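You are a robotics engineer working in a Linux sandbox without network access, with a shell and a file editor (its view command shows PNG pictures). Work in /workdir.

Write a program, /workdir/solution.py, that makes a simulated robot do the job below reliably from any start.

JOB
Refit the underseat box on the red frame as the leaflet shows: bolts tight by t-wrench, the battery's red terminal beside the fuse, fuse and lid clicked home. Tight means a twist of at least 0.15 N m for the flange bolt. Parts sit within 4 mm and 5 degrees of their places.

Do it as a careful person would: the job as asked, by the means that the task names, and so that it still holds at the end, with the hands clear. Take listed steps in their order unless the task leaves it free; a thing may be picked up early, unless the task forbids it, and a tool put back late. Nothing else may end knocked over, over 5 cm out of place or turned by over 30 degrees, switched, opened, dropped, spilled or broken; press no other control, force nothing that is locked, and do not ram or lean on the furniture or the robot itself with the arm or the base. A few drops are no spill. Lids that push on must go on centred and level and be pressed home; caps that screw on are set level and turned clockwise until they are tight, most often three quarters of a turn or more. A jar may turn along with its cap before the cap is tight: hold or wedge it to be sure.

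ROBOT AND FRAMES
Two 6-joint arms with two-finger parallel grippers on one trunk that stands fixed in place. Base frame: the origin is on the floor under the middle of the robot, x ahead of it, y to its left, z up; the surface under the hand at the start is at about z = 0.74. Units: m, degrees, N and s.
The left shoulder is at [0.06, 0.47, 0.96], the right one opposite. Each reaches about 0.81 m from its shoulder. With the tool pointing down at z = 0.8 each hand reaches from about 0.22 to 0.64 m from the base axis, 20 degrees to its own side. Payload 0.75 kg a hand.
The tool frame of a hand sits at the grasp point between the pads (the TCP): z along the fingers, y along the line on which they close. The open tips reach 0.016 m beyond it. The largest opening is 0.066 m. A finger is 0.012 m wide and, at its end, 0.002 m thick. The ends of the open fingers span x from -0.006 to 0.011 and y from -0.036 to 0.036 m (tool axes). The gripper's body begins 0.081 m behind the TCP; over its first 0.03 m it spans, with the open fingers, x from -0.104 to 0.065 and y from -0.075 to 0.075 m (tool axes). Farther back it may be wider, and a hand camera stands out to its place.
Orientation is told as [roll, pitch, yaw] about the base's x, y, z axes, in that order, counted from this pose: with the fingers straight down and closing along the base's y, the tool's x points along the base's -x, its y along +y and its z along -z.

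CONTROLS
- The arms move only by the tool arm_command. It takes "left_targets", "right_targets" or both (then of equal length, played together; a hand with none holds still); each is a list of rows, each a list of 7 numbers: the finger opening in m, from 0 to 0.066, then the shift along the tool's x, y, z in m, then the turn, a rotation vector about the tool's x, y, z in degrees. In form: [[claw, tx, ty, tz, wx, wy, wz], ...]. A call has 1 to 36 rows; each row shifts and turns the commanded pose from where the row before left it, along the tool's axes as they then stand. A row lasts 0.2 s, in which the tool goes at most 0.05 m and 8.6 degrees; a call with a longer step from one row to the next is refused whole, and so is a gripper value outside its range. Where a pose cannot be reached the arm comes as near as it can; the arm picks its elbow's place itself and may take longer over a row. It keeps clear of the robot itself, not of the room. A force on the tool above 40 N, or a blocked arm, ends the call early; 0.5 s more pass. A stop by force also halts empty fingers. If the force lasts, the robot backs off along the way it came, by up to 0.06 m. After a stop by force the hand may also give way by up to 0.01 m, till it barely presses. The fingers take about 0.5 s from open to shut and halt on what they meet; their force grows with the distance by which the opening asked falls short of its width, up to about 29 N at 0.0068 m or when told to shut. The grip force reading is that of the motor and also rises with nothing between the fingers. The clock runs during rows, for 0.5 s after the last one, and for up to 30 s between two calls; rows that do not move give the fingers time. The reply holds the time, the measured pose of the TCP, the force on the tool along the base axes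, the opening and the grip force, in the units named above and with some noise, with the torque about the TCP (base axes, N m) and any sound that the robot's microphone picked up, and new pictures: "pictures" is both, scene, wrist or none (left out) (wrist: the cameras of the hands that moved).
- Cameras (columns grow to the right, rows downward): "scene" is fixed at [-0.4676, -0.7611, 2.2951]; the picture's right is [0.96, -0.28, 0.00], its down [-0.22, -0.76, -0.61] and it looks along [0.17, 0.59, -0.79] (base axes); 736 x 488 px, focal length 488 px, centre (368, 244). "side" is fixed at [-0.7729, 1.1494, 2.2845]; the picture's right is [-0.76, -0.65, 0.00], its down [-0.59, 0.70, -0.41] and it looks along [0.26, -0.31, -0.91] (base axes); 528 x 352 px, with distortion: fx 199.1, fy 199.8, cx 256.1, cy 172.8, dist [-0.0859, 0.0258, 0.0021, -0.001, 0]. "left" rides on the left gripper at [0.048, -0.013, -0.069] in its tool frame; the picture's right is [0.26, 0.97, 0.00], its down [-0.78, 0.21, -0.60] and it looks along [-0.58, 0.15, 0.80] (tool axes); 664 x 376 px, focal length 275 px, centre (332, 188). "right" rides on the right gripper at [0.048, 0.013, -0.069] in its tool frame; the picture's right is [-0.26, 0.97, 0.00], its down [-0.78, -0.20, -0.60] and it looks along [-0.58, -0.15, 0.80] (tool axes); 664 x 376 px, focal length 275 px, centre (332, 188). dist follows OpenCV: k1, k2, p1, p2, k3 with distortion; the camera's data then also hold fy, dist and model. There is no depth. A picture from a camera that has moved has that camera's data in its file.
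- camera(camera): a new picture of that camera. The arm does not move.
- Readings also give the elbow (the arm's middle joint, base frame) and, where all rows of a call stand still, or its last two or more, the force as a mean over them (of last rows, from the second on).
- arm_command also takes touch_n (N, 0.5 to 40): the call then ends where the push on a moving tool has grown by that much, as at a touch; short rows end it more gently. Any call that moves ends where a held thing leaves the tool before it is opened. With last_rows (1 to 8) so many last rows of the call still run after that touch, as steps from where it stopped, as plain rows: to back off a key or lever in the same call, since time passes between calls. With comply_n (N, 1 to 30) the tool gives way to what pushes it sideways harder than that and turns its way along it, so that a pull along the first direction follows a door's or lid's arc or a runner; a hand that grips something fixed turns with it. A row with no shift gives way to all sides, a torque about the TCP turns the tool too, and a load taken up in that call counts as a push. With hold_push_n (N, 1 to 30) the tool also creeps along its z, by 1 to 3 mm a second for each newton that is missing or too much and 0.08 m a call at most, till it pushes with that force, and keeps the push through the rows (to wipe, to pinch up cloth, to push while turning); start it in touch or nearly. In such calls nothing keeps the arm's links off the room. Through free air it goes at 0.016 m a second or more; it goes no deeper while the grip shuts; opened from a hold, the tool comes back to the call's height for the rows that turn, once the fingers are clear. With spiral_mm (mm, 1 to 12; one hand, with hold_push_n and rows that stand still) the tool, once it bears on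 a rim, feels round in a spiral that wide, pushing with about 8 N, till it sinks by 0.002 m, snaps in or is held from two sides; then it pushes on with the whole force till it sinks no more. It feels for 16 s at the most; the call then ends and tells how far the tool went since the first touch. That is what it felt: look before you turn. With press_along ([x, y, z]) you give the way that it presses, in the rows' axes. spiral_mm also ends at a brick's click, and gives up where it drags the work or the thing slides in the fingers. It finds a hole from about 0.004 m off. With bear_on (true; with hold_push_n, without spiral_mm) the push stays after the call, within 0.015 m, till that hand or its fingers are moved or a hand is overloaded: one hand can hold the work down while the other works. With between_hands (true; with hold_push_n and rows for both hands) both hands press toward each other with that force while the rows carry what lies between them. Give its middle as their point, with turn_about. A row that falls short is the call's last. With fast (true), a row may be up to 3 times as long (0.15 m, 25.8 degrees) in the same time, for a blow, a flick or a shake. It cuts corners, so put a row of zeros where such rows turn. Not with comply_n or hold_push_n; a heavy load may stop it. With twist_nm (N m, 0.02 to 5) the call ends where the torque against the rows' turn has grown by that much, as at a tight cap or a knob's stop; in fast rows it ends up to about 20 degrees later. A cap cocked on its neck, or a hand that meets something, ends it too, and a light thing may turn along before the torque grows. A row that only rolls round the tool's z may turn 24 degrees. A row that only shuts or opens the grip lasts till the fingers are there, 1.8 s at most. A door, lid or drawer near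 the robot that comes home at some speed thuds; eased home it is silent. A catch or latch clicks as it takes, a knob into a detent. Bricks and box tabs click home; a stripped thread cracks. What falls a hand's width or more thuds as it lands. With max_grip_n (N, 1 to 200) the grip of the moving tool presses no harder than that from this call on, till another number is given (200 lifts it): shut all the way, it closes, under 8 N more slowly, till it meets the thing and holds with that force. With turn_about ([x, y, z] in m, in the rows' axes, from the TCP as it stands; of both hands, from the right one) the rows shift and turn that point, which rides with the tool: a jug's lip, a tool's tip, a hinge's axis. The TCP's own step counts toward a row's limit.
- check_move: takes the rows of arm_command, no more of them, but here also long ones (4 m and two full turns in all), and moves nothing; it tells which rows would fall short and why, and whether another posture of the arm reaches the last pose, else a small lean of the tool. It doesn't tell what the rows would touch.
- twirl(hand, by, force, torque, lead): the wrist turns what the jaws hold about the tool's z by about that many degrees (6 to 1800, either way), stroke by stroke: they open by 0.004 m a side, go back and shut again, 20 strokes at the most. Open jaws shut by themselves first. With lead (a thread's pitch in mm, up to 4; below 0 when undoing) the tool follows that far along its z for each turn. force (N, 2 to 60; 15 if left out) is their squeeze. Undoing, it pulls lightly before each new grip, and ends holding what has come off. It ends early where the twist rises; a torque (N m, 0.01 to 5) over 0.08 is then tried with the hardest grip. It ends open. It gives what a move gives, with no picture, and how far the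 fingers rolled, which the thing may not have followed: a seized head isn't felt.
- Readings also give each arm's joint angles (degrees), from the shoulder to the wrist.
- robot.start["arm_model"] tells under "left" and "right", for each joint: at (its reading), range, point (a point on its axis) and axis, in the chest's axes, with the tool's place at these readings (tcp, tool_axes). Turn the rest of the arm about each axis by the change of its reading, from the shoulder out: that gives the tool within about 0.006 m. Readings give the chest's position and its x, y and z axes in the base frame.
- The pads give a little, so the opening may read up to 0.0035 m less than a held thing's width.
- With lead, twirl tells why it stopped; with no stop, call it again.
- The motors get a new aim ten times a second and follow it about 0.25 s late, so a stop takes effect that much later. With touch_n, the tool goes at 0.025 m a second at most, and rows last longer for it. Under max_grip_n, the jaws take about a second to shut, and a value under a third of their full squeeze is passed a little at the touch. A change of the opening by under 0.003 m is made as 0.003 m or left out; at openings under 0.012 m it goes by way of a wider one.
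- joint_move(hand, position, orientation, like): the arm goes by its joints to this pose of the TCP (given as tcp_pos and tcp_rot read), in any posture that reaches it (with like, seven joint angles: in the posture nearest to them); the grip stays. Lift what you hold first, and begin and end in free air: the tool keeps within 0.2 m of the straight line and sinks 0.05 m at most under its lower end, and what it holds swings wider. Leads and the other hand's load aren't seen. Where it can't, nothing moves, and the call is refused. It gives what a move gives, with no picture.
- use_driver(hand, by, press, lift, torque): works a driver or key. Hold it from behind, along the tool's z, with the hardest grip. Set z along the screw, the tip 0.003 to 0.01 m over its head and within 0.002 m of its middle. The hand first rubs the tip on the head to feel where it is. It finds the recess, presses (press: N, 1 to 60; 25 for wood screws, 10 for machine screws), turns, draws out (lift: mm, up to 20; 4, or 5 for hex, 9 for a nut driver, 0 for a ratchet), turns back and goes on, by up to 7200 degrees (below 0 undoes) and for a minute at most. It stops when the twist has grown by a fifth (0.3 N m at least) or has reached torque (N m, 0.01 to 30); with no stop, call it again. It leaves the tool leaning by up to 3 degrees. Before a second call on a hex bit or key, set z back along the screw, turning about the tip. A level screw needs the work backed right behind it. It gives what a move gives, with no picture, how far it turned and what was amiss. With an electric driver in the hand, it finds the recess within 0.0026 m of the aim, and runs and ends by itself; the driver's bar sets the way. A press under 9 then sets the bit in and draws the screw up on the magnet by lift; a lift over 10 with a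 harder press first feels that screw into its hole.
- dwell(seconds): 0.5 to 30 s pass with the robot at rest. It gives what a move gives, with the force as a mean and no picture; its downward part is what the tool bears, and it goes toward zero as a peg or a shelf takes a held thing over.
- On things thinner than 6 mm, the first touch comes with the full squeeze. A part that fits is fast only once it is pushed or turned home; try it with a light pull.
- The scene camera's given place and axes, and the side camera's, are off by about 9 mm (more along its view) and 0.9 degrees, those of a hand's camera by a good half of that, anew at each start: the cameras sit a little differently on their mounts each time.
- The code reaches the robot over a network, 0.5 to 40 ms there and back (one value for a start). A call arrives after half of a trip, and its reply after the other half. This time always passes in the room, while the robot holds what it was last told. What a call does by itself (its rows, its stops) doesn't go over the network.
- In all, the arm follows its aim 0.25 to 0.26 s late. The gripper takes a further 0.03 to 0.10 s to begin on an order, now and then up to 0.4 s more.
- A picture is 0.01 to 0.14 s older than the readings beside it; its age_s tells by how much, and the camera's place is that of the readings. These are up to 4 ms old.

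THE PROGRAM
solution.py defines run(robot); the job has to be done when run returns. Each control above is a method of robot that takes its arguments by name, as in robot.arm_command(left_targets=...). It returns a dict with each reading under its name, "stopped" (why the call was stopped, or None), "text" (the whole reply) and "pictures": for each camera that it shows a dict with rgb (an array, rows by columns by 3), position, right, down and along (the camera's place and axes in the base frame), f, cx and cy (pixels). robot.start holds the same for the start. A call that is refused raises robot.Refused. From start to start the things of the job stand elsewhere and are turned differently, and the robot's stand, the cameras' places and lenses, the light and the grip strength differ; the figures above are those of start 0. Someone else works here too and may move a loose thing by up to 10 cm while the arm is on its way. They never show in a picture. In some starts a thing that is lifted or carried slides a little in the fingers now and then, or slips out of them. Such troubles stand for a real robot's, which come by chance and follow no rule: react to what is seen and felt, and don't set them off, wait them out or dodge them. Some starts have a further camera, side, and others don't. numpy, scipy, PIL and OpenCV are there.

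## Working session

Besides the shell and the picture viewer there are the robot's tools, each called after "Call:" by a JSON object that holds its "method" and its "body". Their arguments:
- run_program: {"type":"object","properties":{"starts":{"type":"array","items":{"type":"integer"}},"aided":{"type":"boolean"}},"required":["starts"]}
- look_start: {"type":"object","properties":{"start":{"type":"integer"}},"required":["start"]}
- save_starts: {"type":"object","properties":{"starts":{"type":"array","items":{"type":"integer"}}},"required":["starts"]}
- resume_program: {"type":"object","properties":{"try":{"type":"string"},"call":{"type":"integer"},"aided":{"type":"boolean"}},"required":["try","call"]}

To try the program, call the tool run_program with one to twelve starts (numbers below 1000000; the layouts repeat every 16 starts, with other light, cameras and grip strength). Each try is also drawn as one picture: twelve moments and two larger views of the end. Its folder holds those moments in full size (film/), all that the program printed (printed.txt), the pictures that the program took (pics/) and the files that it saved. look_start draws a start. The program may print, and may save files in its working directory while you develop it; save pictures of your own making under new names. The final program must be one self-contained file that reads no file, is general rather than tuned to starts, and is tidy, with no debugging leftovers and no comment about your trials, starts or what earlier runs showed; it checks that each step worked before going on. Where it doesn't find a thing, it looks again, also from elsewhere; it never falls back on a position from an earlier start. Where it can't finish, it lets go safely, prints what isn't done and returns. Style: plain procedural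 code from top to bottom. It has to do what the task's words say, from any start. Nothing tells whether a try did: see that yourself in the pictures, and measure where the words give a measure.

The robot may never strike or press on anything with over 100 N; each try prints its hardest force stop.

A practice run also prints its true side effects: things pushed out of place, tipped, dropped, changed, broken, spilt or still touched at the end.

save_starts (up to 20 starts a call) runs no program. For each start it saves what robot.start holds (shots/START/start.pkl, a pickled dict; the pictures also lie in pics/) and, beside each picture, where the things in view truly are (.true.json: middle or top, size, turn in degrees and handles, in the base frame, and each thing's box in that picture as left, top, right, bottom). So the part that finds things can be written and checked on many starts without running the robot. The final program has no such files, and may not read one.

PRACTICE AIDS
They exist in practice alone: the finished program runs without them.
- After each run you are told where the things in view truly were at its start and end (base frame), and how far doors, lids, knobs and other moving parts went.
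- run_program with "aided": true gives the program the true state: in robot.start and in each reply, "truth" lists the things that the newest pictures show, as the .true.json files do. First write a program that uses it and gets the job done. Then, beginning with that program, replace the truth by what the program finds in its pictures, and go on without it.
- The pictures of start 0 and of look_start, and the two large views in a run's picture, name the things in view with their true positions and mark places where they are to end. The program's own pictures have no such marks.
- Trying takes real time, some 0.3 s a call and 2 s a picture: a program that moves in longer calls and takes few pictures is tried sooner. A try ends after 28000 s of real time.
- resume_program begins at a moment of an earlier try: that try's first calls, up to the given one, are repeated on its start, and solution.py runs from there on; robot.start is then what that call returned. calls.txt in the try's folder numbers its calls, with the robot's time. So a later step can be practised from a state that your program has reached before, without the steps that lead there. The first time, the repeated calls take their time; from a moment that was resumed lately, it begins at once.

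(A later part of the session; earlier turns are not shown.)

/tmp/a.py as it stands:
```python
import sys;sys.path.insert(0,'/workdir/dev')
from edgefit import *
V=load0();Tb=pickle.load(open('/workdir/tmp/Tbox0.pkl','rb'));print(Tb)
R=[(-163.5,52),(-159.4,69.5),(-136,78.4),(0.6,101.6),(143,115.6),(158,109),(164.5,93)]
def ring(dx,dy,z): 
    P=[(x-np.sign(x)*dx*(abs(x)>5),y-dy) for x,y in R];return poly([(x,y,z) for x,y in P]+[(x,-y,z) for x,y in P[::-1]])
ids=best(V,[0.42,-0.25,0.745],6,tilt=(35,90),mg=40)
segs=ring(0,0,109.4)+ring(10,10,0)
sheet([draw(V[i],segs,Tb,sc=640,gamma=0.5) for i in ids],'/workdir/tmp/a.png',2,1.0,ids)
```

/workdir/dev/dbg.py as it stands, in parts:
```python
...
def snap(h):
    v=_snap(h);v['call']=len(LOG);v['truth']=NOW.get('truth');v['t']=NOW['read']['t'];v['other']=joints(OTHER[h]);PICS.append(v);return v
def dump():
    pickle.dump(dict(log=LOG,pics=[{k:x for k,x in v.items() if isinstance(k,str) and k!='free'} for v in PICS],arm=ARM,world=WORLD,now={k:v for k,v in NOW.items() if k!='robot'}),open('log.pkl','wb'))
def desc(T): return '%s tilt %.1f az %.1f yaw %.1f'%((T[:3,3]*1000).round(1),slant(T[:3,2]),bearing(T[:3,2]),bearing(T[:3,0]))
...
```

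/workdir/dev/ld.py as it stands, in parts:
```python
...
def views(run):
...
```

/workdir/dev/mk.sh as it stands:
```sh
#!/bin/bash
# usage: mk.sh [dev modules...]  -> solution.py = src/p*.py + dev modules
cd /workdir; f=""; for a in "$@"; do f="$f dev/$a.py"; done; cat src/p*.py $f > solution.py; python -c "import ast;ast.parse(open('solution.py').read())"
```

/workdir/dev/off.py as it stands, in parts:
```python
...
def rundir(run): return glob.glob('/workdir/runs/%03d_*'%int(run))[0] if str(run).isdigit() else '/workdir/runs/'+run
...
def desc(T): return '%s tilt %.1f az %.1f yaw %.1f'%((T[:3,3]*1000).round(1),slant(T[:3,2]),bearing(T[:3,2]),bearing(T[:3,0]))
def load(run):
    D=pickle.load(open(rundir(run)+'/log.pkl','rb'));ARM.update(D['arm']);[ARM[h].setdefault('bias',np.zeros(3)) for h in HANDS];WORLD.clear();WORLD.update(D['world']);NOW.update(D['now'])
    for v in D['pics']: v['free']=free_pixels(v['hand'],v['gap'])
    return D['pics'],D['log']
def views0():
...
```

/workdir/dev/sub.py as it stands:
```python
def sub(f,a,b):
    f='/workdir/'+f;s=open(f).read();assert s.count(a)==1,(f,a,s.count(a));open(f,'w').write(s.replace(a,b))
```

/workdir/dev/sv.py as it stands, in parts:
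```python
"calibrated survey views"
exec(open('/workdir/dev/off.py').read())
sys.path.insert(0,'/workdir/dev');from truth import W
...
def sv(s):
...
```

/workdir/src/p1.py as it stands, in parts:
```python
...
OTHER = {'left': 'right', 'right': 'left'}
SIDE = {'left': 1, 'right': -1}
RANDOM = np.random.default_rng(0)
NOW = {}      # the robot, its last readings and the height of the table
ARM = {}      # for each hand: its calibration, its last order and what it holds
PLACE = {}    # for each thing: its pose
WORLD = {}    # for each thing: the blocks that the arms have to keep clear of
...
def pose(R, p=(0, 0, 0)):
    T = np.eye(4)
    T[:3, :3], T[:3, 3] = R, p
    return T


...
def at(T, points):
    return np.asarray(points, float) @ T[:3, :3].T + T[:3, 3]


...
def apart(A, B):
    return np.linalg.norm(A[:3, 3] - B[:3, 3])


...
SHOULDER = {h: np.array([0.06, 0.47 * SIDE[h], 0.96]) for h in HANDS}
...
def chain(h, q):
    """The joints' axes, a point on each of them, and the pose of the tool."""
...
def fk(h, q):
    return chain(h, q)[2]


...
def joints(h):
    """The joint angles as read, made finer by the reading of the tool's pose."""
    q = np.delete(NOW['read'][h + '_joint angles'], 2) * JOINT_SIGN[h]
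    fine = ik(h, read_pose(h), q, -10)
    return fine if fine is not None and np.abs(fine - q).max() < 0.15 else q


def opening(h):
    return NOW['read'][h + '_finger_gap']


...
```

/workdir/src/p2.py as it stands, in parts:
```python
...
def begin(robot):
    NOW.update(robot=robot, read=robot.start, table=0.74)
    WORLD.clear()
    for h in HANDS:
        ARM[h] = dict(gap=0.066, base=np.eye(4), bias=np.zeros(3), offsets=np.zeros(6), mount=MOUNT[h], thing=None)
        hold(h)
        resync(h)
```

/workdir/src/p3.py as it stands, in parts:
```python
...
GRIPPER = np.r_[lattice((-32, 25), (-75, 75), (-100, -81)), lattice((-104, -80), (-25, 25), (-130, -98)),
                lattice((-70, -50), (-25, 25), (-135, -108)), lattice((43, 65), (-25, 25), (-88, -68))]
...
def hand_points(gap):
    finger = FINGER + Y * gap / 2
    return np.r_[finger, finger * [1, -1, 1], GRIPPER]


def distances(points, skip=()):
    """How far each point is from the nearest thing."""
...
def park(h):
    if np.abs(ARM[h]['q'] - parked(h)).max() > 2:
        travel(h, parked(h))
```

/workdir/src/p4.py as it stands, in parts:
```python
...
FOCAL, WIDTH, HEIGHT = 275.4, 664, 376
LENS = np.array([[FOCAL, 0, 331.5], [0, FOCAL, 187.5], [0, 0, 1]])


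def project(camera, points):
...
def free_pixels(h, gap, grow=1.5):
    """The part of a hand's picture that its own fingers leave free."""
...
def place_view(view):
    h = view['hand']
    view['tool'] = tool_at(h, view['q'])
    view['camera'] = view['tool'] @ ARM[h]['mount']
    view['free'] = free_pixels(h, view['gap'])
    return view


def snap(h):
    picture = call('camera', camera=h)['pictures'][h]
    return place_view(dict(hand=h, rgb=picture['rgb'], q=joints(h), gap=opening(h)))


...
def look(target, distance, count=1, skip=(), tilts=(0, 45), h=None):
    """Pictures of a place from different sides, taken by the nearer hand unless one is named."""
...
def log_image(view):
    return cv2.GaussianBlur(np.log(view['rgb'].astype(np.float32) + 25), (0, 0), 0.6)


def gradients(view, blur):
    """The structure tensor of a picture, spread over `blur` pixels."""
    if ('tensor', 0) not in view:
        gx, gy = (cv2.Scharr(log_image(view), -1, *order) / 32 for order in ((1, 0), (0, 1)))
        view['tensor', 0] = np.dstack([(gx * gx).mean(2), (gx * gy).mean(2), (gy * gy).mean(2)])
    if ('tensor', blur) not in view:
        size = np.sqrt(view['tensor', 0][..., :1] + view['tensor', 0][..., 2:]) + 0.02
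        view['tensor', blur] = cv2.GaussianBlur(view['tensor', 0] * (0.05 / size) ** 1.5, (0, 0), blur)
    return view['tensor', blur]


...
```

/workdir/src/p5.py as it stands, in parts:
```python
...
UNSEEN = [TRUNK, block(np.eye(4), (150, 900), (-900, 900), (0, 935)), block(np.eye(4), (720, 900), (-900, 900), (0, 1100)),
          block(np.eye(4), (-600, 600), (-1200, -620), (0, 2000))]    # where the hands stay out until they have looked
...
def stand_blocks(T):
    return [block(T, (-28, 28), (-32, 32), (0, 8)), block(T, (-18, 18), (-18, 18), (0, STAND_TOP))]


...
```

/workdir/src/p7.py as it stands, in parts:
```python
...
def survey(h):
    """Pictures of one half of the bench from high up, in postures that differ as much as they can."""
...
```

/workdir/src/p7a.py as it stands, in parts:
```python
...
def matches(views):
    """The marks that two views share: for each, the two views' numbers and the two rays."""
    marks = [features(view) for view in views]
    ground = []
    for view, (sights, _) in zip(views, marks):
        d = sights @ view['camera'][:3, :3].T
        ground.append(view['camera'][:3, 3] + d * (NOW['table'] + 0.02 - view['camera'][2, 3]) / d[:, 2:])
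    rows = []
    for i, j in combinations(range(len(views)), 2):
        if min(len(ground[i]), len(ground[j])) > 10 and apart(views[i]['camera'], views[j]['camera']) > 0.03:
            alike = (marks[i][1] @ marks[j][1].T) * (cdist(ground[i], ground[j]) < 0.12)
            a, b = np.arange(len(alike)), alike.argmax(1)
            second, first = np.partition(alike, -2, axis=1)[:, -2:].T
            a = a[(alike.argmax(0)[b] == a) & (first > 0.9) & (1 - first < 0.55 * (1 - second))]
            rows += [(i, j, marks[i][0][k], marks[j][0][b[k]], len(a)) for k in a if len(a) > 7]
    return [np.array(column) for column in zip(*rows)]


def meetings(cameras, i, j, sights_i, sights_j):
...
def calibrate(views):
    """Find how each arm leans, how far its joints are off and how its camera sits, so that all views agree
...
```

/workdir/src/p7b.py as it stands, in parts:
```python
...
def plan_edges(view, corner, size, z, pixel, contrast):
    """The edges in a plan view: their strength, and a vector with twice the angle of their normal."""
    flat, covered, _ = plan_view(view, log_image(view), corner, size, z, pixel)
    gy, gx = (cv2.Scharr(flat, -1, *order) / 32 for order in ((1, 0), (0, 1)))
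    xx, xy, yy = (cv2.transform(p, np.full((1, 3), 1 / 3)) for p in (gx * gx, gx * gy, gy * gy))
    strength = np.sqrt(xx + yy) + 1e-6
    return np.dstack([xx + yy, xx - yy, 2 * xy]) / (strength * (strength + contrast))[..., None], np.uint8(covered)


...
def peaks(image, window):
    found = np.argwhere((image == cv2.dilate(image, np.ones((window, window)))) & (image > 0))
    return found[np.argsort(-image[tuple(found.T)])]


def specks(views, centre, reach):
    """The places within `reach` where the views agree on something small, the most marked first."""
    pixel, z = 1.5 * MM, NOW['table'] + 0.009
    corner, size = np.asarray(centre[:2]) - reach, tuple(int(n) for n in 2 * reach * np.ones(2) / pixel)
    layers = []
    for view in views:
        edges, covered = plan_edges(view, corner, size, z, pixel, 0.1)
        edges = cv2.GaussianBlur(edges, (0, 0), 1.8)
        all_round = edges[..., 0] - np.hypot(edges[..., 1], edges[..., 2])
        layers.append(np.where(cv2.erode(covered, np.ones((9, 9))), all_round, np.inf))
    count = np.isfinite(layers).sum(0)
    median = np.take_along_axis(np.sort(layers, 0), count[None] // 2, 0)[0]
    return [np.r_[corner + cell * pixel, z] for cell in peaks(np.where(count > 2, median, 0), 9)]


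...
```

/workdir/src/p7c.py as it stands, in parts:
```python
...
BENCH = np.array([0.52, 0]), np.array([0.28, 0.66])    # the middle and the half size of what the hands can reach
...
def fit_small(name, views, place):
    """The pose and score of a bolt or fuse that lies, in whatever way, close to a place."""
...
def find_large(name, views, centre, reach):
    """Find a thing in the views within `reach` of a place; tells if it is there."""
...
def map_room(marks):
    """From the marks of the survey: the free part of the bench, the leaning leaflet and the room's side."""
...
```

```bash
cd /workdir; python - <<'E'
exec(open('/workdir/dev/sub.py').read())
sub('src/p4.py','''    if ('tensor', 0) not in view:
        gx, gy = (cv2.Scharr(log_image(view), -1, *order) / 32 for order in ((1, 0), (0, 1)))
        view['tensor', 0] = np.dstack([(gx * gx).mean(2), (gx * gy).mean(2), (gy * gy).mean(2)])
    if ('tensor', blur) not in view:
        size = np.sqrt(view['tensor', 0][..., :1] + view['tensor', 0][..., 2:]) + 0.02
        view['tensor', blur] = cv2.GaussianBlur(view['tensor', 0] * (0.05 / size) ** 1.5, (0, 0), blur)
    return view['tensor', blur]
''','''    key = view['number'], blur
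    if key in TENSORS:
        J = TENSORS.pop(key)
    elif blur:
        J = gradients(view, 0)
        J = cv2.GaussianBlur(J * (0.05 / (np.sqrt(J[..., :1] + J[..., 2:]) + 0.02)) ** 1.5, (0, 0), blur)
    else:
        J = np.dstack(products(log_image(view)))
    TENSORS[key] = J
    if len(TENSORS) > 20:
        del TENSORS[next(iter(TENSORS))]
    return J
''')
sub('src/p4.py','''def gradients(view, blur):''','''def products(image):
    """The products of an image's slopes along its columns and rows, as a mean over the colours."""
    gx, gy = (cv2.Scharr(image, -1, *order, scale=1 / 32) for order in ((1, 0), (0, 1)))
    return [cv2.transform(p, np.full((1, 3), 1 / 3)) for p in (gx * gx, gx * gy, gy * gy)]


def gradients(view, blur):''')
sub('src/p4.py','''LENS = np.array([[FOCAL, 0, 331.5], [0, FOCAL, 187.5], [0, 0, 1]])
''','''LENS = np.array([[FOCAL, 0, 331.5], [0, FOCAL, 187.5], [0, 0, 1]])
TENSORS = {}    # the edge images that were last used
''')
sub('src/p4.py','''    return place_view(dict(hand=h, rgb=picture['rgb'], q=joints(h), gap=opening(h)))''','''    NOW['pictures'] += 1
    return place_view(dict(number=NOW['pictures'], hand=h, rgb=picture['rgb'], q=joints(h), gap=opening(h)))''')
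sub('src/p2.py','''read=robot.start, table=0.74)
    WORLD.clear()''','''read=robot.start, table=0.74, pictures=0)
    cv2.setNumThreads(1)
    WORLD.clear()''')
sub('src/p7b.py','''    gy, gx = (cv2.Scharr(flat, -1, *order) / 32 for order in ((1, 0), (0, 1)))
    xx, xy, yy = (cv2.transform(p, np.full((1, 3), 1 / 3)) for p in (gx * gx, gx * gy, gy * gy))
''','''    yy, xy, xx = products(flat)
''')
sub('src/p7b.py','''        layers.append(np.where(cv2.erode(covered, np.ones((9, 9))), all_round, np.inf))
    count = np.isfinite(layers).sum(0)
    median = np.take_along_axis(np.sort(layers, 0), count[None] // 2, 0)[0]
''','''        layers.append(np.uint8(np.where(cv2.erode(covered, np.ones((9, 9))), np.clip(all_round * 500, 0, 254), 255)))
    layers = np.sort(layers, 0)
    count = np.sum(layers < 255, 0)
    median = np.take_along_axis(layers, count[None] // 2, 0)[0]
''')
sub('src/p7b.py','peaks(np.where(count > 2, median, 0), 9)]','peaks(cv2.blur(np.float32(median * (count > 2)), (2, 2)), 9)]')
sub('dev/dbg.py',"v['other']=joints(OTHER[h]);PICS.append(v);return v","v['other']=joints(OTHER[h]);PICS.append({k:x for k,x in v.items() if k not in('rgb','free')});return v")
sub('dev/dbg.py',"pics=[{k:x for k,x in v.items() if isinstance(k,str) and k!='free'} for v in PICS],arm=ARM,world=WORLD,now={k:v for k,v in NOW.items() if k!='robot'})","pics=PICS,arm=ARM,world=WORLD,place=PLACE,extra=EXTRA,now={k:v for k,v in NOW.items() if k not in('robot','is','close')})")
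sub('dev/dbg.py',"LOG=[];","LOG=[];EXTRA=[];")
sub('dev/off.py',"""    for v in D['pics']: v['free']=free_pixels(v['hand'],v['gap'])
""","""    PLACE.clear();PLACE.update(D.get('place',{}));TENSORS.clear();NOW['extra']=D.get('extra')
    F=sorted((f for f in glob.glob(rundir(run)+'/pics/*t.png')),key=lambda f:int(f.split('/')[-1].split('_')[0]))[-len(D['pics']):]
    for i,v in enumerate(D['pics']):
        v['number']=(run,i)
        if 'rgb' not in v and (only is None or only(v)): v['rgb']=cv2.imread(F[i])[:,:,::-1].copy();assert v['hand'] in F[i]
        if 'rgb' in v: v['free']=free_pixels(v['hand'],v['gap'])
""")
sub('dev/off.py',"def load(run):","def load(run,only=None):")
E
cat > tmp/t33.py <<'E'
exec(open('/workdir/dev/sv.py').read())
import cProfile,pstats,resource
V,P,T=sv(3)
def mem(t): print(t,resource.getrusage(0).ru_maxrss//1000,'MB',round(time.process_time(),1),'s')
mem('load')
pr=cProfile.Profile();pr.enable()
P=calibrate(V);mem('cal')
for name in ('frame', 'box', 'battery', 'lid', 'rack', 'wrench'): find_large(name,V,*BENCH)
mem('large');A=specks(V,*BENCH);mem('specks')
for p in A[:3]: fit_small('bolt 1',V,p)
mem('small')
pr.disable();pstats.Stats(pr).sort_stats('cumtime').print_stats(28)
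E
export OMP_NUM_THREADS=1; python tmp/t33.py | cut -c1-150
```

```text
load 134 MB 0.5 s
cal 311 MB 30.6 s
   found frame [494.8  49.7 740. ] tilt 0.5 az -178.6 yaw -89.9 0.36
   found box [ 541.5 -333.7  739.3] tilt 0.1 az 33.9 yaw 165.5 0.44
   found battery [627.1 317.6 739.7] tilt 0.1 az -169.6 yaw -84.6 0.4
   found lid [574.6 446.  740.2] tilt 0.1 az 119.6 yaw -97.6 0.37
   found rack [384.8 394.9 739.6] tilt 0.0 az -142.0 yaw -0.0 0.45
   found wrench [394.4 539.9 748.1] tilt 0.0 az 48.0 yaw -0.0 0.37
large 311 MB 61.6 s
specks 311 MB 62.4 s
small 311 MB 65.0 s
         3382121 function calls (3381950 primitive calls) in 64.923 seconds

   Ordered by: cumulative time
   List reduced from 350 to 28 due to restriction <28>

   ncalls  tottime  percall  cumtime  percall filename:lineno(function)
        6    0.001    0.000   31.260    5.210 /workdir/src/p7c.py:58(find_large)
        1    0.060    0.060   30.308   30.308 /workdir/src/p7a.py:60(calibrate)
        1    2.425    2.425   24.216   24.216 /workdir/src/p7a.py:31(matches)
        6    0.657    0.110   22.286    3.714 /workdir/src/p7b.py:45(candidates)
     1040   16.931    0.016   16.931    0.016 {matchTemplate}
      851    3.671    0.004   11.364    0.013 /workdir/src/p4.py:204(edge_scores)
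       39    0.078    0.002   10.161    0.261 /workdir/src/p7a.py:15(features)
       61    0.050    0.001    9.753    0.160 /workdir/src/p4.py:221(refine)
       45    0.000    0.000    9.596    0.213 {built-in method builtins.max}
       18    0.000    0.000    8.969    0.498 /workdir/src/p7c.py:31(fit_large)
       54    0.000    0.000    8.795    0.163 /workdir/src/p7c.py:34(<genexpr>)
      739    7.290    0.010    7.290    0.010 {method 'partition' of 'numpy.ndarray' objects}
      519    0.066    0.000    5.993    0.012 /workdir/src/p7a.py:66(observe)
       39    5.323    0.136    5.323    0.136 {method 'detect' of 'cv2.Feature2D' objects}
        6    0.729    0.122    4.338    0.723 /workdir/src/p7b.py:13(edge_map)
       39    4.320    0.111    4.320    0.111 {method 'compute' of 'cv2.Feature2D' objects}
      273    0.486    0.002    4.056    0.015 /workdir/src/p7b.py:5(plan_edges)
    20280    0.036    0.000    3.656    0.000 /workdir/src/p1.py:191(tool_at)
    12336    3.363    0.000    3.365    0.000 /workdir/src/p4.py:10(project)
      738    2.688    0.004    2.688    0.004 {built-in method scipy.spatial._distance_pybind.cdist_euclidean}
    20280    0.063    0.000    2.680    0.000 /workdir/src/p1.py:186(actual)
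        3    0.006    0.002    2.618    0.873 /workdir/src/p7c.py:43(fit_small)
      312    0.247    0.001    2.571    0.008 /workdir/src/p7a.py:3(plan_view)
      936    0.003    0.000    2.274    0.002 /workdir/src/p7a.py:8(<genexpr>)
      624    2.271    0.004    2.271    0.004 {warpPerspective}
      519    0.357    0.001    2.069    0.004 /workdir/src/p7a.py:49(meetings)
```

```bash
cd /workdir; python - <<'E'
exec(open('/workdir/dev/sub.py').read())
sub('src/p7a.py','''        if min(len(ground[i]), len(ground[j])) > 10 and apart(views[i]['camera'], views[j]['camera']) > 0.03:
            alike = (marks[i][1] @ marks[j][1].T) * (cdist(ground[i], ground[j]) < 0.12)
            a, b = np.arange(len(alike)), alike.argmax(1)
            second, first = np.partition(alike, -2, axis=1)[:, -2:].T
            a = a[(alike.argmax(0)[b] == a) & (first > 0.9) & (1 - first < 0.55 * (1 - second))]
''','''        if min(len(ground[i]), len(ground[j])) > 10 and apart(views[i]['camera'], views[j]['camera']) > 0.03:
            alike = marks[i][1] @ marks[j][1].T
            a = np.flatnonzero(alike.max(1) > 0.9)
            alike = alike[a] * (cdist(ground[i][a], ground[j]) < 0.12)
            b, first = alike.argmax(1), alike.max(1)
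            mutual = first >= alike.max(0, initial=0)[b]
            alike[np.arange(len(a)), b] = 0
            good = mutual & (first > 0.9) & (1 - first < 0.55 * (1 - alike.max(1)))
''')
sub('src/p7a.py','''            rows += [(i, j, marks[i][0][k], marks[j][0][b[k]], len(a)) for k in a if len(a) > 7]
''','''            if good.sum() > 7:
                rows += [(i, j, marks[i][0][k], marks[j][0][n], good.sum()) for k, n in zip(a[good], b[good])]
''')
E
python tmp/t33.py | cut -c1-150 | head -22
cat > dev/e26.py <<'E'
def run(robot):
    import os;print({k:v for k,v in os.environ.items() if 'THREAD' in k})
    begin(robot)
    try:
        t=time.time();WORLD['room'] = UNSEEN
        park('right');views = survey('left') + survey('right');print('cpu',time.process_time())
        marks = calibrate(views)
        for name in ('frame', 'box', 'battery', 'lid', 'rack', 'wrench'): find_large(name, views, *BENCH)
        WORLD['stand'] = stand_blocks(pose(PLACE['rack'][:3, :3], np.r_[PLACE['wrench'][:2, 3], NOW['table']]))
        map_room(marks);print('cpu',time.process_time())
        tr=[]
        for v in PICS:
            for u in v['truth']:
                if u['name'] in('flange bolt','fuse block') and all(np.linalg.norm(np.subtract(u['centre'],c))>0.005 for c in tr): tr.append(np.array(u['centre']))
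        S=specks(views,*BENCH)[:40];EXTRA.append(S)
        false=[p for p in S if min(np.linalg.norm(p-c) for c in tr)>0.02 and p[1]>0 and distances(p[None]+0.02*Z,('table','rack'))[0]>0.02][:4]
        for p in tr+false:
            for d in(0.18,0.12):
                V=look(p+RANDOM.normal(0,0.003,3)*[1,1,0],d,2,tilts=(0,35));EXTRA.append((p,d,[v['number']-1 for v in V]))
        print('cpu',time.process_time(),time.time()-t,NOW['read']['t'],len(PICS))
    finally: dump()
E
dev/mk.sh dbg e26
```

```text
load 134 MB 0.6 s
cal 312 MB 21.5 s
   found frame [494.8  49.7 740. ] tilt 0.5 az -178.6 yaw -89.9 0.36
   found box [ 541.5 -333.7  739.3] tilt 0.1 az 33.9 yaw 165.5 0.44
   found battery [627.1 317.6 739.7] tilt 0.1 az -169.6 yaw -84.6 0.4
   found lid [574.6 446.  740.2] tilt 0.1 az 119.6 yaw -97.6 0.37
   found rack [384.8 394.9 739.6] tilt 0.0 az -142.0 yaw -0.0 0.45
   found wrench [394.4 539.9 748.1] tilt 0.0 az 48.0 yaw -0.0 0.37
large 312 MB 52.7 s
specks 312 MB 53.6 s
small 312 MB 56.4 s
         3409939 function calls (3409768 primitive calls) in 52.337 seconds

   Ordered by: cumulative time
   List reduced from 350 to 28 due to restriction <28>

   ncalls  tottime  percall  cumtime  percall filename:lineno(function)
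        6    0.000    0.000   31.291    5.215 /workdir/src/p7c.py:58(find_large)
        6    0.648    0.108   22.246    3.708 /workdir/src/p7b.py:45(candidates)
        1    0.064    0.064   17.319   17.319 /workdir/src/p7a.py:64(calibrate)
     1040   16.600    0.016   16.600    0.016 {matchTemplate}
        1    1.131    1.131   11.757   11.757 /workdir/src/p7a.py:31(matches)
```

Call:
{"method": "run_program", "body": {"starts": [1,4,7,9,11,13,14,18], "aided": true}}

```text
start 1: the program ran to its end; ended at 285 s after 149 calls; force stops 0; side effects: none; picture: runs/039_start1/film.png
truly, at the start (base frame, m): underseat box middle [0.561, -0.474, 0.795], turned -5.0 degrees; slim battery middle [0.625, 0.154, 0.787], turned 74.0 degrees; flange bolt middle [0.354, 0.322, 0.747], turned 143.0 degrees; flange bolt middle [0.394, 0.195, 0.749], turned -175.0 degrees; flange bolt middle [0.341, 0.216, 0.747], turned 139.0 degrees; flange bolt middle [0.375, 0.156, 0.747], turned 147.0 degrees; fuse block middle [0.472, 0.202, 0.753], turned 7.0 degrees; battery lid middle [0.589, 0.307, 0.749], turned -94.0 degrees; short t-wrench middle [0.445, 0.39, 0.83], turned 0.0 degrees
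truly, at the end (base frame, m): underseat box middle [0.561, -0.474, 0.795], turned -5.0 degrees; slim battery middle [0.625, 0.154, 0.787], turned 74.0 degrees; flange bolt middle [0.338, 0.194, 0.749], turned -175.0 degrees; flange bolt middle [0.341, 0.216, 0.747], turned 139.0 degrees; flange bolt middle [0.375, 0.156, 0.747], turned 147.0 degrees; fuse block middle [0.472, 0.202, 0.753], turned 7.0 degrees; battery lid middle [0.589, 0.307, 0.749], turned -94.0 degrees; short t-wrench middle [0.445, 0.39, 0.83], turned 0.0 degrees; leaflet middle [0.816, 0.107, 0.873], turned -95.0 degrees; lid middle [0.293, -0.811, 1.121], turned 177.0 degrees; spray can middle [0.293, -0.811, 1.037], turned 177.0 degrees; motor oil bottle middle [0.144, -0.805, 1.059], turned -180.0 degrees; lid middle [0.144, -0.805, 1.163], turned -180.0 degrees; coolant bottle middle [0.432, -0.807, 1.059], turned 176.0 degrees; lid middle [0.432, -0.807, 1.163], turned 176.0 degrees
{'OPENBLAS_NUM_THREADS': '1', 'OMP_NUM_THREADS': '1'}
cpu 8.830361658
   found frame [ 545.1 -100.2  740.6] tilt 0.1 az 104.3 yaw -89.8 0.41
   found box [ 562.2 -474.9  740.1] tilt 0.1 az 81.0 yaw -4.5 0.49
   found battery [624.6 154.  740.1] tilt 0.1 az -149.6 yaw 74.4 0.42
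   found lid [588.9 306.9 740.3] tilt 0.1 az 94.4 yaw -94.0 0.44
   found rack [434.5 244.3 740.2] tilt 0.1 az 13.8 yaw 0.1 0.47
   found wrench [444.6 389.9 747.6] tilt 0.1 az -82.7 yaw -179.8 0.34
   leaflet 407 [806.6 106.5 873.5] tilt 54.0 az 174.0 yaw -6.0 379.0401422662478
   bench [ 304.666 -661.343  738.044] [881.577 482.998 741.966] -731.3429498452928
cpu 65.806662758
cpu 71.898547053 340.48820328712463 284.9 72

start 4: the program ran to its end; ended at 311 s after 161 calls; force stops 0; side effects: none; picture: runs/039_start4/film.png
truly, at the start (base frame, m): underseat box middle [0.699, -0.452, 0.795], turned -178.0 degrees; slim battery middle [0.663, 0.227, 0.787], turned -80.0 degrees; flange bolt middle [0.409, 0.264, 0.755], turned 166.0 degrees; flange bolt middle [0.483, 0.251, 0.747], turned -37.0 degrees; flange bolt middle [0.384, 0.184, 0.747], turned 22.0 degrees; fuse block middle [0.352, -0.098, 0.748], turned -123.0 degrees; battery lid middle [0.633, 0.342, 0.749], turned -94.0 degrees; short t-wrench middle [0.445, 0.44, 0.83], turned 0.0 degrees
truly, at the end (base frame, m): underseat box middle [0.699, -0.452, 0.795], turned -178.0 degrees; slim battery middle [0.663, 0.227, 0.787], turned -80.0 degrees; battery lid middle [0.633, 0.342, 0.749], turned -94.0 degrees; short t-wrench middle [0.445, 0.44, 0.83], turned 0.0 degrees; lid middle [0.293, -0.761, 1.121], turned 177.0 degrees; spray can middle [0.293, -0.761, 1.037], turned 177.0 degrees; motor oil bottle middle [0.144, -0.755, 1.059], turned -180.0 degrees; coolant bottle middle [0.432, -0.757, 1.059], turned 176.0 degrees; motor oil bottle middle [0.006, -0.755, 1.059], turned 177.0 degrees
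{'OPENBLAS_NUM_THREADS': '1', 'OMP_NUM_THREADS': '1'}
cpu 8.704865107
   found frame [544.5 -49.8 740.4] tilt 0.2 az -147.8 yaw -89.7 0.39
   found box [ 698.8 -452.   739.9] tilt 0.1 az 176.5 yaw -177.6 0.45
   found battery [661.9 227.6 739.7] tilt 0.1 az 132.1 yaw -80.1 0.46
   found lid [632.6 342.6 740.3] tilt 0.1 az -16.4 yaw -94.4 0.43
   found rack [433.9 295.2 740.1] tilt 0.0 az 87.1 yaw 0.1 0.47
   found wrench [444.4 440.6 748.1] tilt 0.1 az 147.9 yaw 0.1 0.41
   leaflet 95 [867.5 210.7 873.5] tilt 54.0 az 178.5 yaw -1.5 374.6995228140925
   bench [ 304.206 -631.188  738.027] [859.614 529.356 741.962] -701.1882802608602
cpu 63.283091306
   [154 arm_command] left hand out of reach, approached as far as the arm can: row 6 (row 6: the arm would meet the robot's body; short by 0.005 m and 4.0 degrees)
cpu 68.693486485 354.10167503356934 311.3 76

start 7: the program ran to its end; ended at 301 s after 147 calls; force stops 0; side effects: none; picture: runs/039_start7/film.png
truly, at the start (base frame, m): underseat box middle [0.606, -0.415, 0.795], turned -7.0 degrees; slim battery middle [0.605, 0.231, 0.787], turned -91.0 degrees; flange bolt middle [0.369, 0.386, 0.755], turned 167.0 degrees; flange bolt middle [0.322, 0.339, 0.747], turned 51.0 degrees; flange bolt middle [0.431, 0.241, 0.747], turned 139.0 degrees; flange bolt middle [0.523, 0.297, 0.747], turned 129.0 degrees; fuse block middle [0.424, 0.314, 0.753], turned 0.0 degrees; battery lid middle [0.617, 0.357, 0.749], turned -1.0 degrees; short t-wrench middle [0.395, 0.44, 0.83], turned 0.0 degrees
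truly, at the end (base frame, m): underseat box middle [0.606, -0.415, 0.795], turned -7.0 degrees; slim battery middle [0.605, 0.231, 0.787], turned -91.0 degrees; flange bolt middle [0.369, 0.386, 0.755], turned 167.0 degrees; flange bolt middle [0.322, 0.339, 0.747], turned 51.0 degrees; fuse block middle [0.424, 0.314, 0.753], turned 0.0 degrees; battery lid middle [0.617, 0.357, 0.749], turned -1.0 degrees; short t-wrench middle [0.395, 0.44, 0.83], turned 0.0 degrees; lid middle [0.243, -0.761, 1.121], turned 177.0 degrees; spray can middle [0.243, -0.761, 1.037], turned 177.0 degrees; coolant bottle middle [0.382, -0.757, 1.059], turned 176.0 degrees; lid middle [0.382, -0.757, 1.163], turned 176.0 degrees; motor oil bottle middle [0.094, -0.755, 1.059], turned -180.0 degrees; lid middle [0.094, -0.755, 1.163], turned -180.0 degrees; leaflet middle [0.794, 0.161, 0.873], turned -89.0 degrees
{'OPENBLAS_NUM_THREADS': '1', 'OMP_NUM_THREADS': '1'}
cpu 9.104753794
   found frame [495.2 -50.9 740.7] tilt 0.1 az -156.4 yaw -90.1 0.39
   found box [ 604.3 -416.7  739.6] tilt 0.2 az 9.7 yaw -7.1 0.46
   found battery [605.1 230.  739.9] tilt 0.1 az 108.8 yaw -91.0 0.46
   found lid [617.1 356.4 739.8] tilt 0.0 az -90.4 yaw -0.5 0.39
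   found rack [384.3 294.2 740.9] tilt 0.1 az -71.6 yaw 0.0 0.45
   found wrench [395.3 439.7 748.7] tilt 0.0 az -136.2 yaw 179.6 0.38
   leaflet 420 [787.  154.5 873.5] tilt 54.0 az -178.5 yaw 1.5 370.99506789991716
   bench [ 253.095 -637.007  738.041] [882.62  530.482 741.97 ] -707.0066748863067
cpu 65.344066575
cpu 75.16233413 355.7419784069061 301.3 70

start 9: the program ran to its end; ended at 278 s after 138 calls; force stops 0; side effects: none; picture: runs/039_start9/film.png
truly, at the start (base frame, m): underseat box middle [0.579, -0.433, 0.795], turned -178.0 degrees; slim battery middle [0.536, 0.149, 0.787], turned -97.0 degrees; flange bolt middle [0.321, 0.325, 0.75], turned 29.0 degrees; flange bolt middle [0.331, 0.22, 0.746], turned -38.0 degrees; flange bolt middle [0.418, 0.211, 0.747], turned 86.0 degrees; flange bolt middle [0.309, 0.125, 0.747], turned -130.0 degrees; fuse block middle [0.465, 0.394, 0.748], turned 80.0 degrees; battery lid middle [0.445, 0.286, 0.749], turned -90.0 degrees; short t-wrench middle [0.295, 0.39, 0.83], turned 0.0 degrees; leaflet middle [0.713, 0.119, 0.873], turned -90.0 degrees
truly, at the end (base frame, m): underseat box middle [0.579, -0.433, 0.795], turned -178.0 degrees; slim battery middle [0.536, 0.149, 0.787], turned -97.0 degrees; flange bolt middle [0.321, 0.325, 0.75], turned 29.0 degrees; flange bolt middle [0.331, 0.22, 0.746], turned -38.0 degrees; flange bolt middle [0.309, 0.125, 0.747], turned -130.0 degrees; fuse block middle [0.465, 0.394, 0.748], turned 80.0 degrees; battery lid middle [0.445, 0.286, 0.749], turned -90.0 degrees; short t-wrench middle [0.295, 0.39, 0.83], turned 0.0 degrees; coolant bottle middle [0.282, -0.807, 1.059], turned 176.0 degrees; lid middle [0.282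, -0.807, 1.163], turned 176.0 degrees; lid middle [0.143, -0.811, 1.121], turned 177.0 degrees; spray can middle [0.143, -0.811, 1.037], turned 177.0 degrees
{'OPENBLAS_NUM_THREADS': '1', 'OMP_NUM_THREADS': '1'}
cpu 9.05508389
   found frame [393.7 -99.6 740.8] tilt 0.1 az 136.2 yaw -90.2 0.41
   found box [ 578.7 -433.8  739.6] tilt 0.2 az 131.1 yaw -178.1 0.49
   found battery [535.3 148.7 740.2] tilt 0.1 az 157.8 yaw -97.0 0.43
   found lid [443.8 285.8 740.4] tilt 0.1 az -122.2 yaw -90.3 0.41
   found rack [284.3 245.3 740.2] tilt 0.0 az -6.7 yaw -0.0 0.46
   found wrench [294.7 390.4 748.1] tilt 0.3 az -13.8 yaw 0.1 0.37
   leaflet 615 [703.7 119.  873.5] tilt 54.0 az 179.5 yaw -0.5 379.0328649598457
   bench [ 190.024 -667.817  738.03 ] [761.157 487.668 741.967] -737.8171237196162
cpu 63.224436285
cpu 71.950348367 341.76279640197754 278.1 66

start 11: the program ran to its end; ended at 292 s after 150 calls; force stops 0; side effects: none; picture: runs/039_start11/film.png
truly, at the start (base frame, m): underseat box middle [0.428, -0.434, 0.795], turned 88.0 degrees; slim battery middle [0.635, 0.206, 0.787], turned 61.0 degrees; flange bolt middle [0.427, 0.347, 0.746], turned -48.0 degrees; flange bolt middle [0.36, 0.284, 0.755], turned -17.0 degrees; flange bolt middle [0.461, 0.221, 0.747], turned -127.0 degrees; flange bolt middle [0.46, 0.188, 0.747], turned 104.0 degrees; fuse block middle [0.307, 0.36, 0.748], turned -142.0 degrees; battery lid middle [0.583, 0.337, 0.749], turned -90.0 degrees; short t-wrench middle [0.395, 0.44, 0.83], turned 0.0 degrees
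truly, at the end (base frame, m): underseat box middle [0.428, -0.434, 0.795], turned 88.0 degrees; slim battery middle [0.635, 0.206, 0.787], turned 61.0 degrees; flange bolt middle [0.461, 0.221, 0.747], turned -127.0 degrees; fuse block middle [0.307, 0.36, 0.748], turned -142.0 degrees; battery lid middle [0.583, 0.337, 0.749], turned -90.0 degrees; short t-wrench middle [0.395, 0.44, 0.83], turned 0.0 degrees; leaflet middle [0.817, 0.18, 0.873], turned -89.0 degrees; lid middle [0.243, -0.761, 1.121], turned 177.0 degrees; spray can middle [0.243, -0.761, 1.037], turned 177.0 degrees; coolant bottle middle [0.383, -0.756, 1.059], turned 176.0 degrees; lid middle [0.383, -0.756, 1.163], turned 176.0 degrees; motor oil bottle middle [0.094, -0.755, 1.059], turned -180.0 degrees; lid middle [0.094, -0.755, 1.163], turned -180.0 degrees; motor oil bottle middle [-0.044, -0.755, 1.059], turned 177.0 degrees
{'OPENBLAS_NUM_THREADS': '1', 'OMP_NUM_THREADS': '1'}
cpu 8.816600477
   found frame [495.8 -49.3 740.3] tilt 0.2 az -141.8 yaw -90.0 0.39
   found box [ 427.4 -433.8  738.2] tilt 0.2 az 25.0 yaw 87.8 0.46
   found battery [635.9 206.7 739.9] tilt 0.1 az -170.0 yaw 60.9 0.45
   found lid [583.8 337.2 740.3] tilt 0.0 az -128.7 yaw -89.8 0.41
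   found rack [385.1 295.8 740.5] tilt 0.0 az 1.8 yaw -0.0 0.45
   found wrench [395.7 440.9 748.5] tilt 0.0 az 127.2 yaw -0.0 0.38
   leaflet 169 [811.7 183.6 873.5] tilt 54.0 az -179.0 yaw 1.0 388.8298663845725
   bench [ 256.121 -595.965  738.028] [890.602 536.42  741.966] -701.7826587560022
cpu 64.732560404
cpu 71.354245328 347.1942322254181 292.0 72

start 13: the program ran to its end; ended at 308 s after 154 calls; force stops 0; side effects: none; picture: runs/039_start13/film.png
truly, at the start (base frame, m): underseat box middle [0.468, -0.344, 0.795], turned -19.0 degrees; slim battery middle [0.606, 0.329, 0.787], turned -71.0 degrees; flange bolt middle [0.403, 0.461, 0.755], turned 101.0 degrees; flange bolt middle [0.423, 0.368, 0.749], turned -1.0 degrees; flange bolt middle [0.493, 0.35, 0.747], turned -136.0 degrees; flange bolt middle [0.397, 0.283, 0.747], turned -118.0 degrees; fuse block middle [0.518, 0.188, 0.758], turned 119.0 degrees; battery lid middle [0.597, 0.517, 0.749], turned 160.0 degrees; short t-wrench middle [0.395, 0.54, 0.83], turned 0.0 degrees
truly, at the end (base frame, m): underseat box middle [0.468, -0.344, 0.795], turned -19.0 degrees; slim battery middle [0.606, 0.329, 0.787], turned -71.0 degrees; flange bolt middle [0.403, 0.461, 0.755], turned 101.0 degrees; flange bolt middle [0.493, 0.35, 0.747], turned -136.0 degrees; fuse block middle [0.518, 0.188, 0.758], turned 119.0 degrees; battery lid middle [0.597, 0.517, 0.749], turned 160.0 degrees; short t-wrench middle [0.395, 0.54, 0.83], turned 0.0 degrees; lid middle [0.243, -0.661, 1.121], turned 177.0 degrees; spray can middle [0.243, -0.661, 1.037], turned 177.0 degrees; coolant bottle middle [0.382, -0.657, 1.059], turned 176.0 degrees; motor oil bottle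 middle [0.094, -0.655, 1.059], turned -180.0 degrees; lid middle [0.094, -0.655, 1.163], turned -180.0 degrees; motor oil bottle middle [-0.044, -0.655, 1.059], turned 177.0 degrees
{'OPENBLAS_NUM_THREADS': '1', 'OMP_NUM_THREADS': '1'}
cpu 8.468721883
   found frame [494.9  51.5 740.3] tilt 0.1 az -119.6 yaw -90.1 0.39
   found box [ 466.6 -342.5  739.9] tilt 0.2 az 32.8 yaw -19.3 0.49
   found battery [605.3 330.1 740.1] tilt 0.2 az 135.1 yaw -70.7 0.47
   found lid [596.7 517.9 740.4] tilt 0.0 az -80.1 yaw 159.7 0.43
   found rack [384.3 396.3 740.2] tilt 0.0 az -99.9 yaw -0.1 0.48
   found wrench [394.6 541.  746.3] tilt 0.1 az -141.7 yaw 179.7 0.45
   leaflet 99 [806.8 332.1 873.5] tilt 54.0 az 176.0 yaw -4.0 397.2892639224575
   bench [ 254.516 -542.362  738.03 ] [888.736 632.035 741.977] -620
cpu 62.586685129
cpu 68.398769375 350.4072606563568 307.7 74

start 14: the program crashed; ended at 284 s after 155 calls; force stops 0; side effects: none; picture: runs/039_start14/film.png
truly, at the start (base frame, m): underseat box middle [0.531, -0.471, 0.795], turned -7.0 degrees; slim battery middle [0.639, 0.103, 0.787], turned 13.0 degrees; flange bolt middle [0.432, 0.277, 0.747], turned 115.0 degrees; flange bolt middle [0.438, 0.132, 0.746], turned 65.0 degrees; flange bolt middle [0.517, 0.166, 0.747], turned 52.0 degrees; flange bolt middle [0.389, 0.081, 0.747], turned 78.0 degrees; fuse block middle [0.318, 0.099, 0.748], turned 106.0 degrees; battery lid middle [0.61, 0.293, 0.749], turned 139.0 degrees; short t-wrench middle [0.395, 0.34, 0.83], turned 0.0 degrees
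truly, at the end (base frame, m): underseat box middle [0.531, -0.471, 0.795], turned -7.0 degrees; slim battery middle [0.639, 0.103, 0.787], turned 13.0 degrees; flange bolt middle [0.389, 0.081, 0.747], turned 78.0 degrees; fuse block middle [0.318, 0.099, 0.748], turned 106.0 degrees; battery lid middle [0.61, 0.293, 0.749], turned 139.0 degrees; short t-wrench middle [0.395, 0.34, 0.83], turned 0.0 degrees; lid middle [0.243, -0.861, 1.121], turned 177.0 degrees; spray can middle [0.243, -0.861, 1.037], turned 177.0 degrees; coolant bottle middle [0.383, -0.856, 1.059], turned 176.0 degrees
{'OPENBLAS_NUM_THREADS': '1', 'OMP_NUM_THREADS': '1'}
cpu 8.720089644
   found frame [ 494.4 -149.3  740.3] tilt 0.3 az 176.4 yaw -89.9 0.41
   found box [ 531.4 -470.6  739.8] tilt 0.1 az 74.9 yaw -6.8 0.51
   found battery [638.1 103.9 739.9] tilt 0.1 az -156.8 yaw 13.4 0.44
   found lid [608.9 293.7 740.5] tilt 0.1 az -32.8 yaw 139.2 0.45
   found rack [383.9 195.7 740.2] tilt 0.0 az -5.3 yaw 0.0 0.49
   found wrench [393.7 341.1 748.4] tilt 0.2 az -60.0 yaw 179.9 0.37
   leaflet 238 [809.1 102.  873.5] tilt 54.0 az 180.0 yaw 0.0 369.41506102255045
   bench [ 257.94  -573.657  738.041] [820.38  431.255 741.968] -670.54862451883
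cpu 62.613080589
   [148 arm_command] left hand out of reach, approached as far as the arm can: row 9 (row 9: the arm would meet the robot's body; short by 0.004 m and 5.0 degrees)
   [150 arm_command] left hand out of reach, approached as far as the arm can: row 1 (row 1: the arm would meet the robot's body; short by 0.003 m and 3.0 degrees)
   [152 arm_command] left hand out of reach, approached as far as the arm can: row 2 (row 2: the arm would meet the robot's body; short by 0.004 m and 4.0 degrees)
   [154 arm_command] left hand out of reach, approached as far as the arm can: row 1 (row 1: the arm would meet the robot's body; short by 0.005 m and 3.0 degrees)
Traceback (most recent call last):
  File "solution.py", line 1459, in run
    V=look(p+RANDOM.normal(0,0.003,3)*[1,1,0],d,2,tilts=(0,35));EXTRA.append((p,d,[v['number']-1 for v in V]))
  File "solution.py", line 596, in look
    travel(h, q, 0.066)
    ~~~~~~^^^^^^^^^^^^^
  File "solution.py", line 494, in travel
    raise Failed('there is no free way for the %s arm' % h)
<run_path>.Failed: there is no free way for the left arm

start 18: the program ran to its end; ended at 292 s after 153 calls; force stops 0; side effects: none; picture: runs/039_start18/film.png
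truly, at the start (base frame, m): underseat box middle [0.626, -0.512, 0.795], turned 30.0 degrees; slim battery middle [0.647, 0.164, 0.787], turned -49.0 degrees; flange bolt middle [0.389, 0.214, 0.746], turned -146.0 degrees; flange bolt middle [0.359, 0.253, 0.747], turned 128.0 degrees; flange bolt middle [0.475, 0.179, 0.747], turned -126.0 degrees; flange bolt middle [0.387, 0.081, 0.747], turned -46.0 degrees; fuse block middle [0.352, 0.134, 0.748], turned -7.0 degrees; battery lid middle [0.574, 0.292, 0.749], turned -92.0 degrees; short t-wrench middle [0.445, 0.39, 0.83], turned 0.0 degrees
truly, at the end (base frame, m): underseat box middle [0.626, -0.512, 0.795], turned 30.0 degrees; slim battery middle [0.647, 0.164, 0.787], turned -49.0 degrees; battery lid middle [0.574, 0.292, 0.749], turned -92.0 degrees; short t-wrench middle [0.445, 0.39, 0.83], turned 0.0 degrees; lid middle [0.293, -0.811, 1.121], turned 177.0 degrees; spray can middle [0.293, -0.811, 1.037], turned 177.0 degrees; motor oil bottle middle [0.144, -0.805, 1.059], turned -180.0 degrees; coolant bottle middle [0.432, -0.807, 1.059], turned 176.0 degrees; lid middle [0.432, -0.807, 1.163], turned 176.0 degrees
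{'OPENBLAS_NUM_THREADS': '1', 'OMP_NUM_THREADS': '1'}
cpu 9.074131942
   found frame [ 545.2 -100.2  740.3] tilt 0.1 az 102.3 yaw -90.0 0.4
   found box [ 625.7 -513.2  739.6] tilt 0.2 az -48.1 yaw 29.7 0.47
   found battery [647.8 163.5 740. ] tilt 0.2 az 170.8 yaw -48.7 0.42
   found lid [575.2 291.5 740.2] tilt 0.0 az 168.3 yaw -92.2 0.43
   found rack [435.6 244.9 740.4] tilt 0.0 az -5.3 yaw -0.1 0.48
   found wrench [446.5 389.8 748.1] tilt 0.1 az 71.8 yaw -0.0 0.34
   leaflet 272 [813.2  52.1 873.5] tilt 54.0 az 179.5 yaw -0.5 353.0230282243945
   bench [ 304.968 -647.563  738.042] [836.993 478.728 741.968] -736.0638480353167
cpu 65.905527021
cpu 72.441532861 348.3895297050476 292.1 74
```

```bash
cd /workdir; python - <<'E'
exec(open('/workdir/dev/off.py').read())
for run in('039_start4','039_start14'):
    V,L=load(run,lambda v:False)
    for c,kw,r in L:
        if 'out of reach' in r['text']:
            NOW['read']=r;q=joints('left');T=fk('left',q);print(run,q.round(),T[:3,3],'z',T[:3,2].round(2),'x',T[:3,0].round(2),r['left_elbow'],'right',joints('right').round())
            P=np.r_[at(T,hand_points(0.066))];_,pts,_=chain('left',q)
            ua=np.linspace(pts[1],pts[2],20);fa=np.linspace(pts[2],pts[3],20)
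            print('   hand-upper',cdist(P,ua).min().round(3),'hand-fore',cdist(P,fa).min().round(3),'min x',P[:,0].min().round(3),'wrist',pts[3].round(3), cdist(at(T,GRIPPER),fa).min(1).argmin(),len(GRIPPER))
E
grep -rh "robot's body" runs/*/printed.txt | wc -l
```

```text
039_start4 [-48.  14. 131.  14.  70.  -9.] [0.2195 0.3589 0.8293] z [-0.2   0.57 -0.79] x [-0.59  0.57  0.56] [0.148, 0.371, 1.2361] right [  5. -35. 115.  -0.  85.  -0.]
   hand-upper 0.175 hand-fore 0.082 min x 0.163 wrist [0.26  0.245 0.988] 126 156
039_start14 [-76.  38.  93.  52.  69. 101.] [0.3064 0.0805 0.8325] z [ 0.7   0.28 -0.66] x [ 0.69 -0.53  0.5 ] [0.1139, 0.246, 1.161] right [  5. -35. 115.  -0.  85.   0.]
   hand-upper 0.284 hand-fore 0.082 min x 0.139 wrist [0.167 0.025 0.965] 123 156
039_start14 [-77.  38.  93.  54.  69. 102.] [0.3045 0.0765 0.8348] z [ 0.72  0.26 -0.64] x [ 0.65 -0.57  0.5 ] [0.111, 0.2451, 1.161] right [  5. -35. 115.  -0.  85.   0.]
   hand-upper 0.284 hand-fore 0.082 min x 0.137 wrist [0.16  0.025 0.963] 126 156
039_start14 [-78.  38.  93.  56.  70. 104.] [0.3032 0.0737 0.8355] z [ 0.74  0.25 -0.63] x [ 0.62 -0.61  0.49] [0.109, 0.2441, 1.16] right [  5. -35. 115.  -0.  85.   0.]
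   hand-upper 0.284 hand-fore 0.082 min x 0.136 wrist [0.156 0.024 0.961] 123 156
039_start14 [-79.  38.  94.  57.  70. 105.] [0.3011 0.0718 0.8366] z [ 0.75  0.24 -0.61] x [ 0.59 -0.65  0.48] [0.106, 0.243, 1.1599] right [  5. -35. 115.  -0.  85.   0.]
   hand-upper 0.283 hand-fore 0.082 min x 0.134 wrist [0.15  0.024 0.959] 123 156
17
```

```bash
cd /workdir; python - <<'E'
exec(open('/workdir/dev/off.py').read())
import subprocess
for f in subprocess.getoutput("grep -rl \"robot's body\" runs/*/printed.txt").split():
    run=f.split('/')[1]
    try: D=pickle.load(open(f'runs/{run}/log.pkl','rb'))
    except Exception: continue
    if not isinstance(D,dict): continue
    for c,kw,r in D['log']:
        if "robot's body" in r['text']:
            h='left' if 'left hand out' in r['text'] else 'right'
            NOW['read']=r;q=joints(h);T=fk(h,q);P=at(T,hand_points(0.066))*[1,SIDE[h],1];_,pts,_=chain(h,q)
            d=np.hypot(*(P-SHOULDER['left'])[:,:2].T)
            print(run,h,q.round(),'minx',P[P[:,0].argmin()].round(3),'near axis',P[d.argmin()].round(3),d.min().round(3),'wrist',(pts[3]*[1,SIDE[h],1]).round(3))
a=cv2.imread('start0/pics/000_side.png');b=cv2.imread('runs/039_start4/film/'+sorted(__import__('os').listdir('runs/039_start4/film'))[-3])
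print(a.shape,b.shape);cv2.imwrite('tmp/a.png',cv2.resize(a[60:260,160:420],None,fx=3.5,fy=3.5,interpolation=cv2.INTER_CUBIC))
E
```

```text
036_start1 left [-70. -74. 149.   9.  89. -67.] minx [0.028 0.406 1.062] near axis [0.067 0.469 1.071] 0.007 wrist [0.066 0.452 1.179]
036_start10 left [-69. -74. 149.   8.  88. -67.] minx [0.029 0.404 1.061] near axis [0.068 0.468 1.069] 0.008 wrist [0.067 0.452 1.177]
036_start12 left [-70. -74. 149.   9.  89. -68.] minx [0.029 0.405 1.062] near axis [0.067 0.469 1.07 ] 0.007 wrist [0.066 0.454 1.178]
036_start2 left [-73. -72. 148.  10.  90. -67.] minx [0.027 0.407 1.061] near axis [0.07  0.468 1.072] 0.01 wrist [0.067 0.448 1.179]
036_start4 left [-72. -73. 148.   9.  90. -70.] minx [0.028 0.405 1.063] near axis [0.066 0.469 1.072] 0.007 wrist [0.066 0.452 1.18 ]
036_start7 left [-70. -74. 148.   9.  90. -65.] minx [0.028 0.41  1.062] near axis [0.069 0.472 1.073] 0.009 wrist [0.066 0.453 1.181]
036_start9 left [-68. -74. 149.   8.  89. -65.] minx [0.029 0.407 1.059] near axis [0.068 0.471 1.068] 0.008 wrist [0.067 0.454 1.177]
037_start0 left [-70. -73. 148.   9.  89. -64.] minx [0.028 0.407 1.061] near axis [0.07  0.469 1.072] 0.01 wrist [0.068 0.449 1.18 ]
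037_start15 left [-68. -73. 148.   9.  90. -64.] minx [0.029 0.407 1.061] near axis [0.07  0.47  1.072] 0.01 wrist [0.068 0.449 1.18 ]
037_start18 left [-68. -73. 149.   8.  89. -63.] minx [0.029 0.408 1.061] near axis [0.07  0.47  1.071] 0.01 wrist [0.068 0.451 1.179]
037_start19 left [-68. -74. 149.   8.  88. -66.] minx [0.03  0.405 1.06 ] near axis [0.069 0.469 1.069] 0.009 wrist [0.067 0.452 1.177]
037_start20 left [-70. -73. 149.   9.  89. -65.] minx [0.028 0.408 1.061] near axis [0.069 0.47  1.071] 0.009 wrist [0.067 0.45  1.179]
039_start14 left [-76.  38.  93.  52.  69. 101.] minx [0.139 0.08  0.853] near axis [0.172 0.129 0.859] 0.359 wrist [0.167 0.025 0.965]
039_start14 left [-77.  38.  93.  54.  69. 102.] minx [0.137 0.083 0.852] near axis [0.172 0.13  0.86 ] 0.358 wrist [0.16  0.025 0.963]
039_start14 left [-78.  38.  93.  56.  70. 104.] minx [0.136 0.086 0.851] near axis [0.173 0.132 0.862] 0.357 wrist [0.156 0.024 0.961]
039_start14 left [-79.  38.  94.  57.  70. 105.] minx [0.134 0.09  0.851] near axis [0.173 0.134 0.862] 0.355 wrist [0.15  0.024 0.959]
039_start4 left [-48.  14. 131.  14.  70.  -9.] minx [0.163 0.283 0.891] near axis [0.185 0.352 0.813] 0.172 wrist [0.26  0.245 0.988]
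(352, 528, 3) (400, 640, 3)
```

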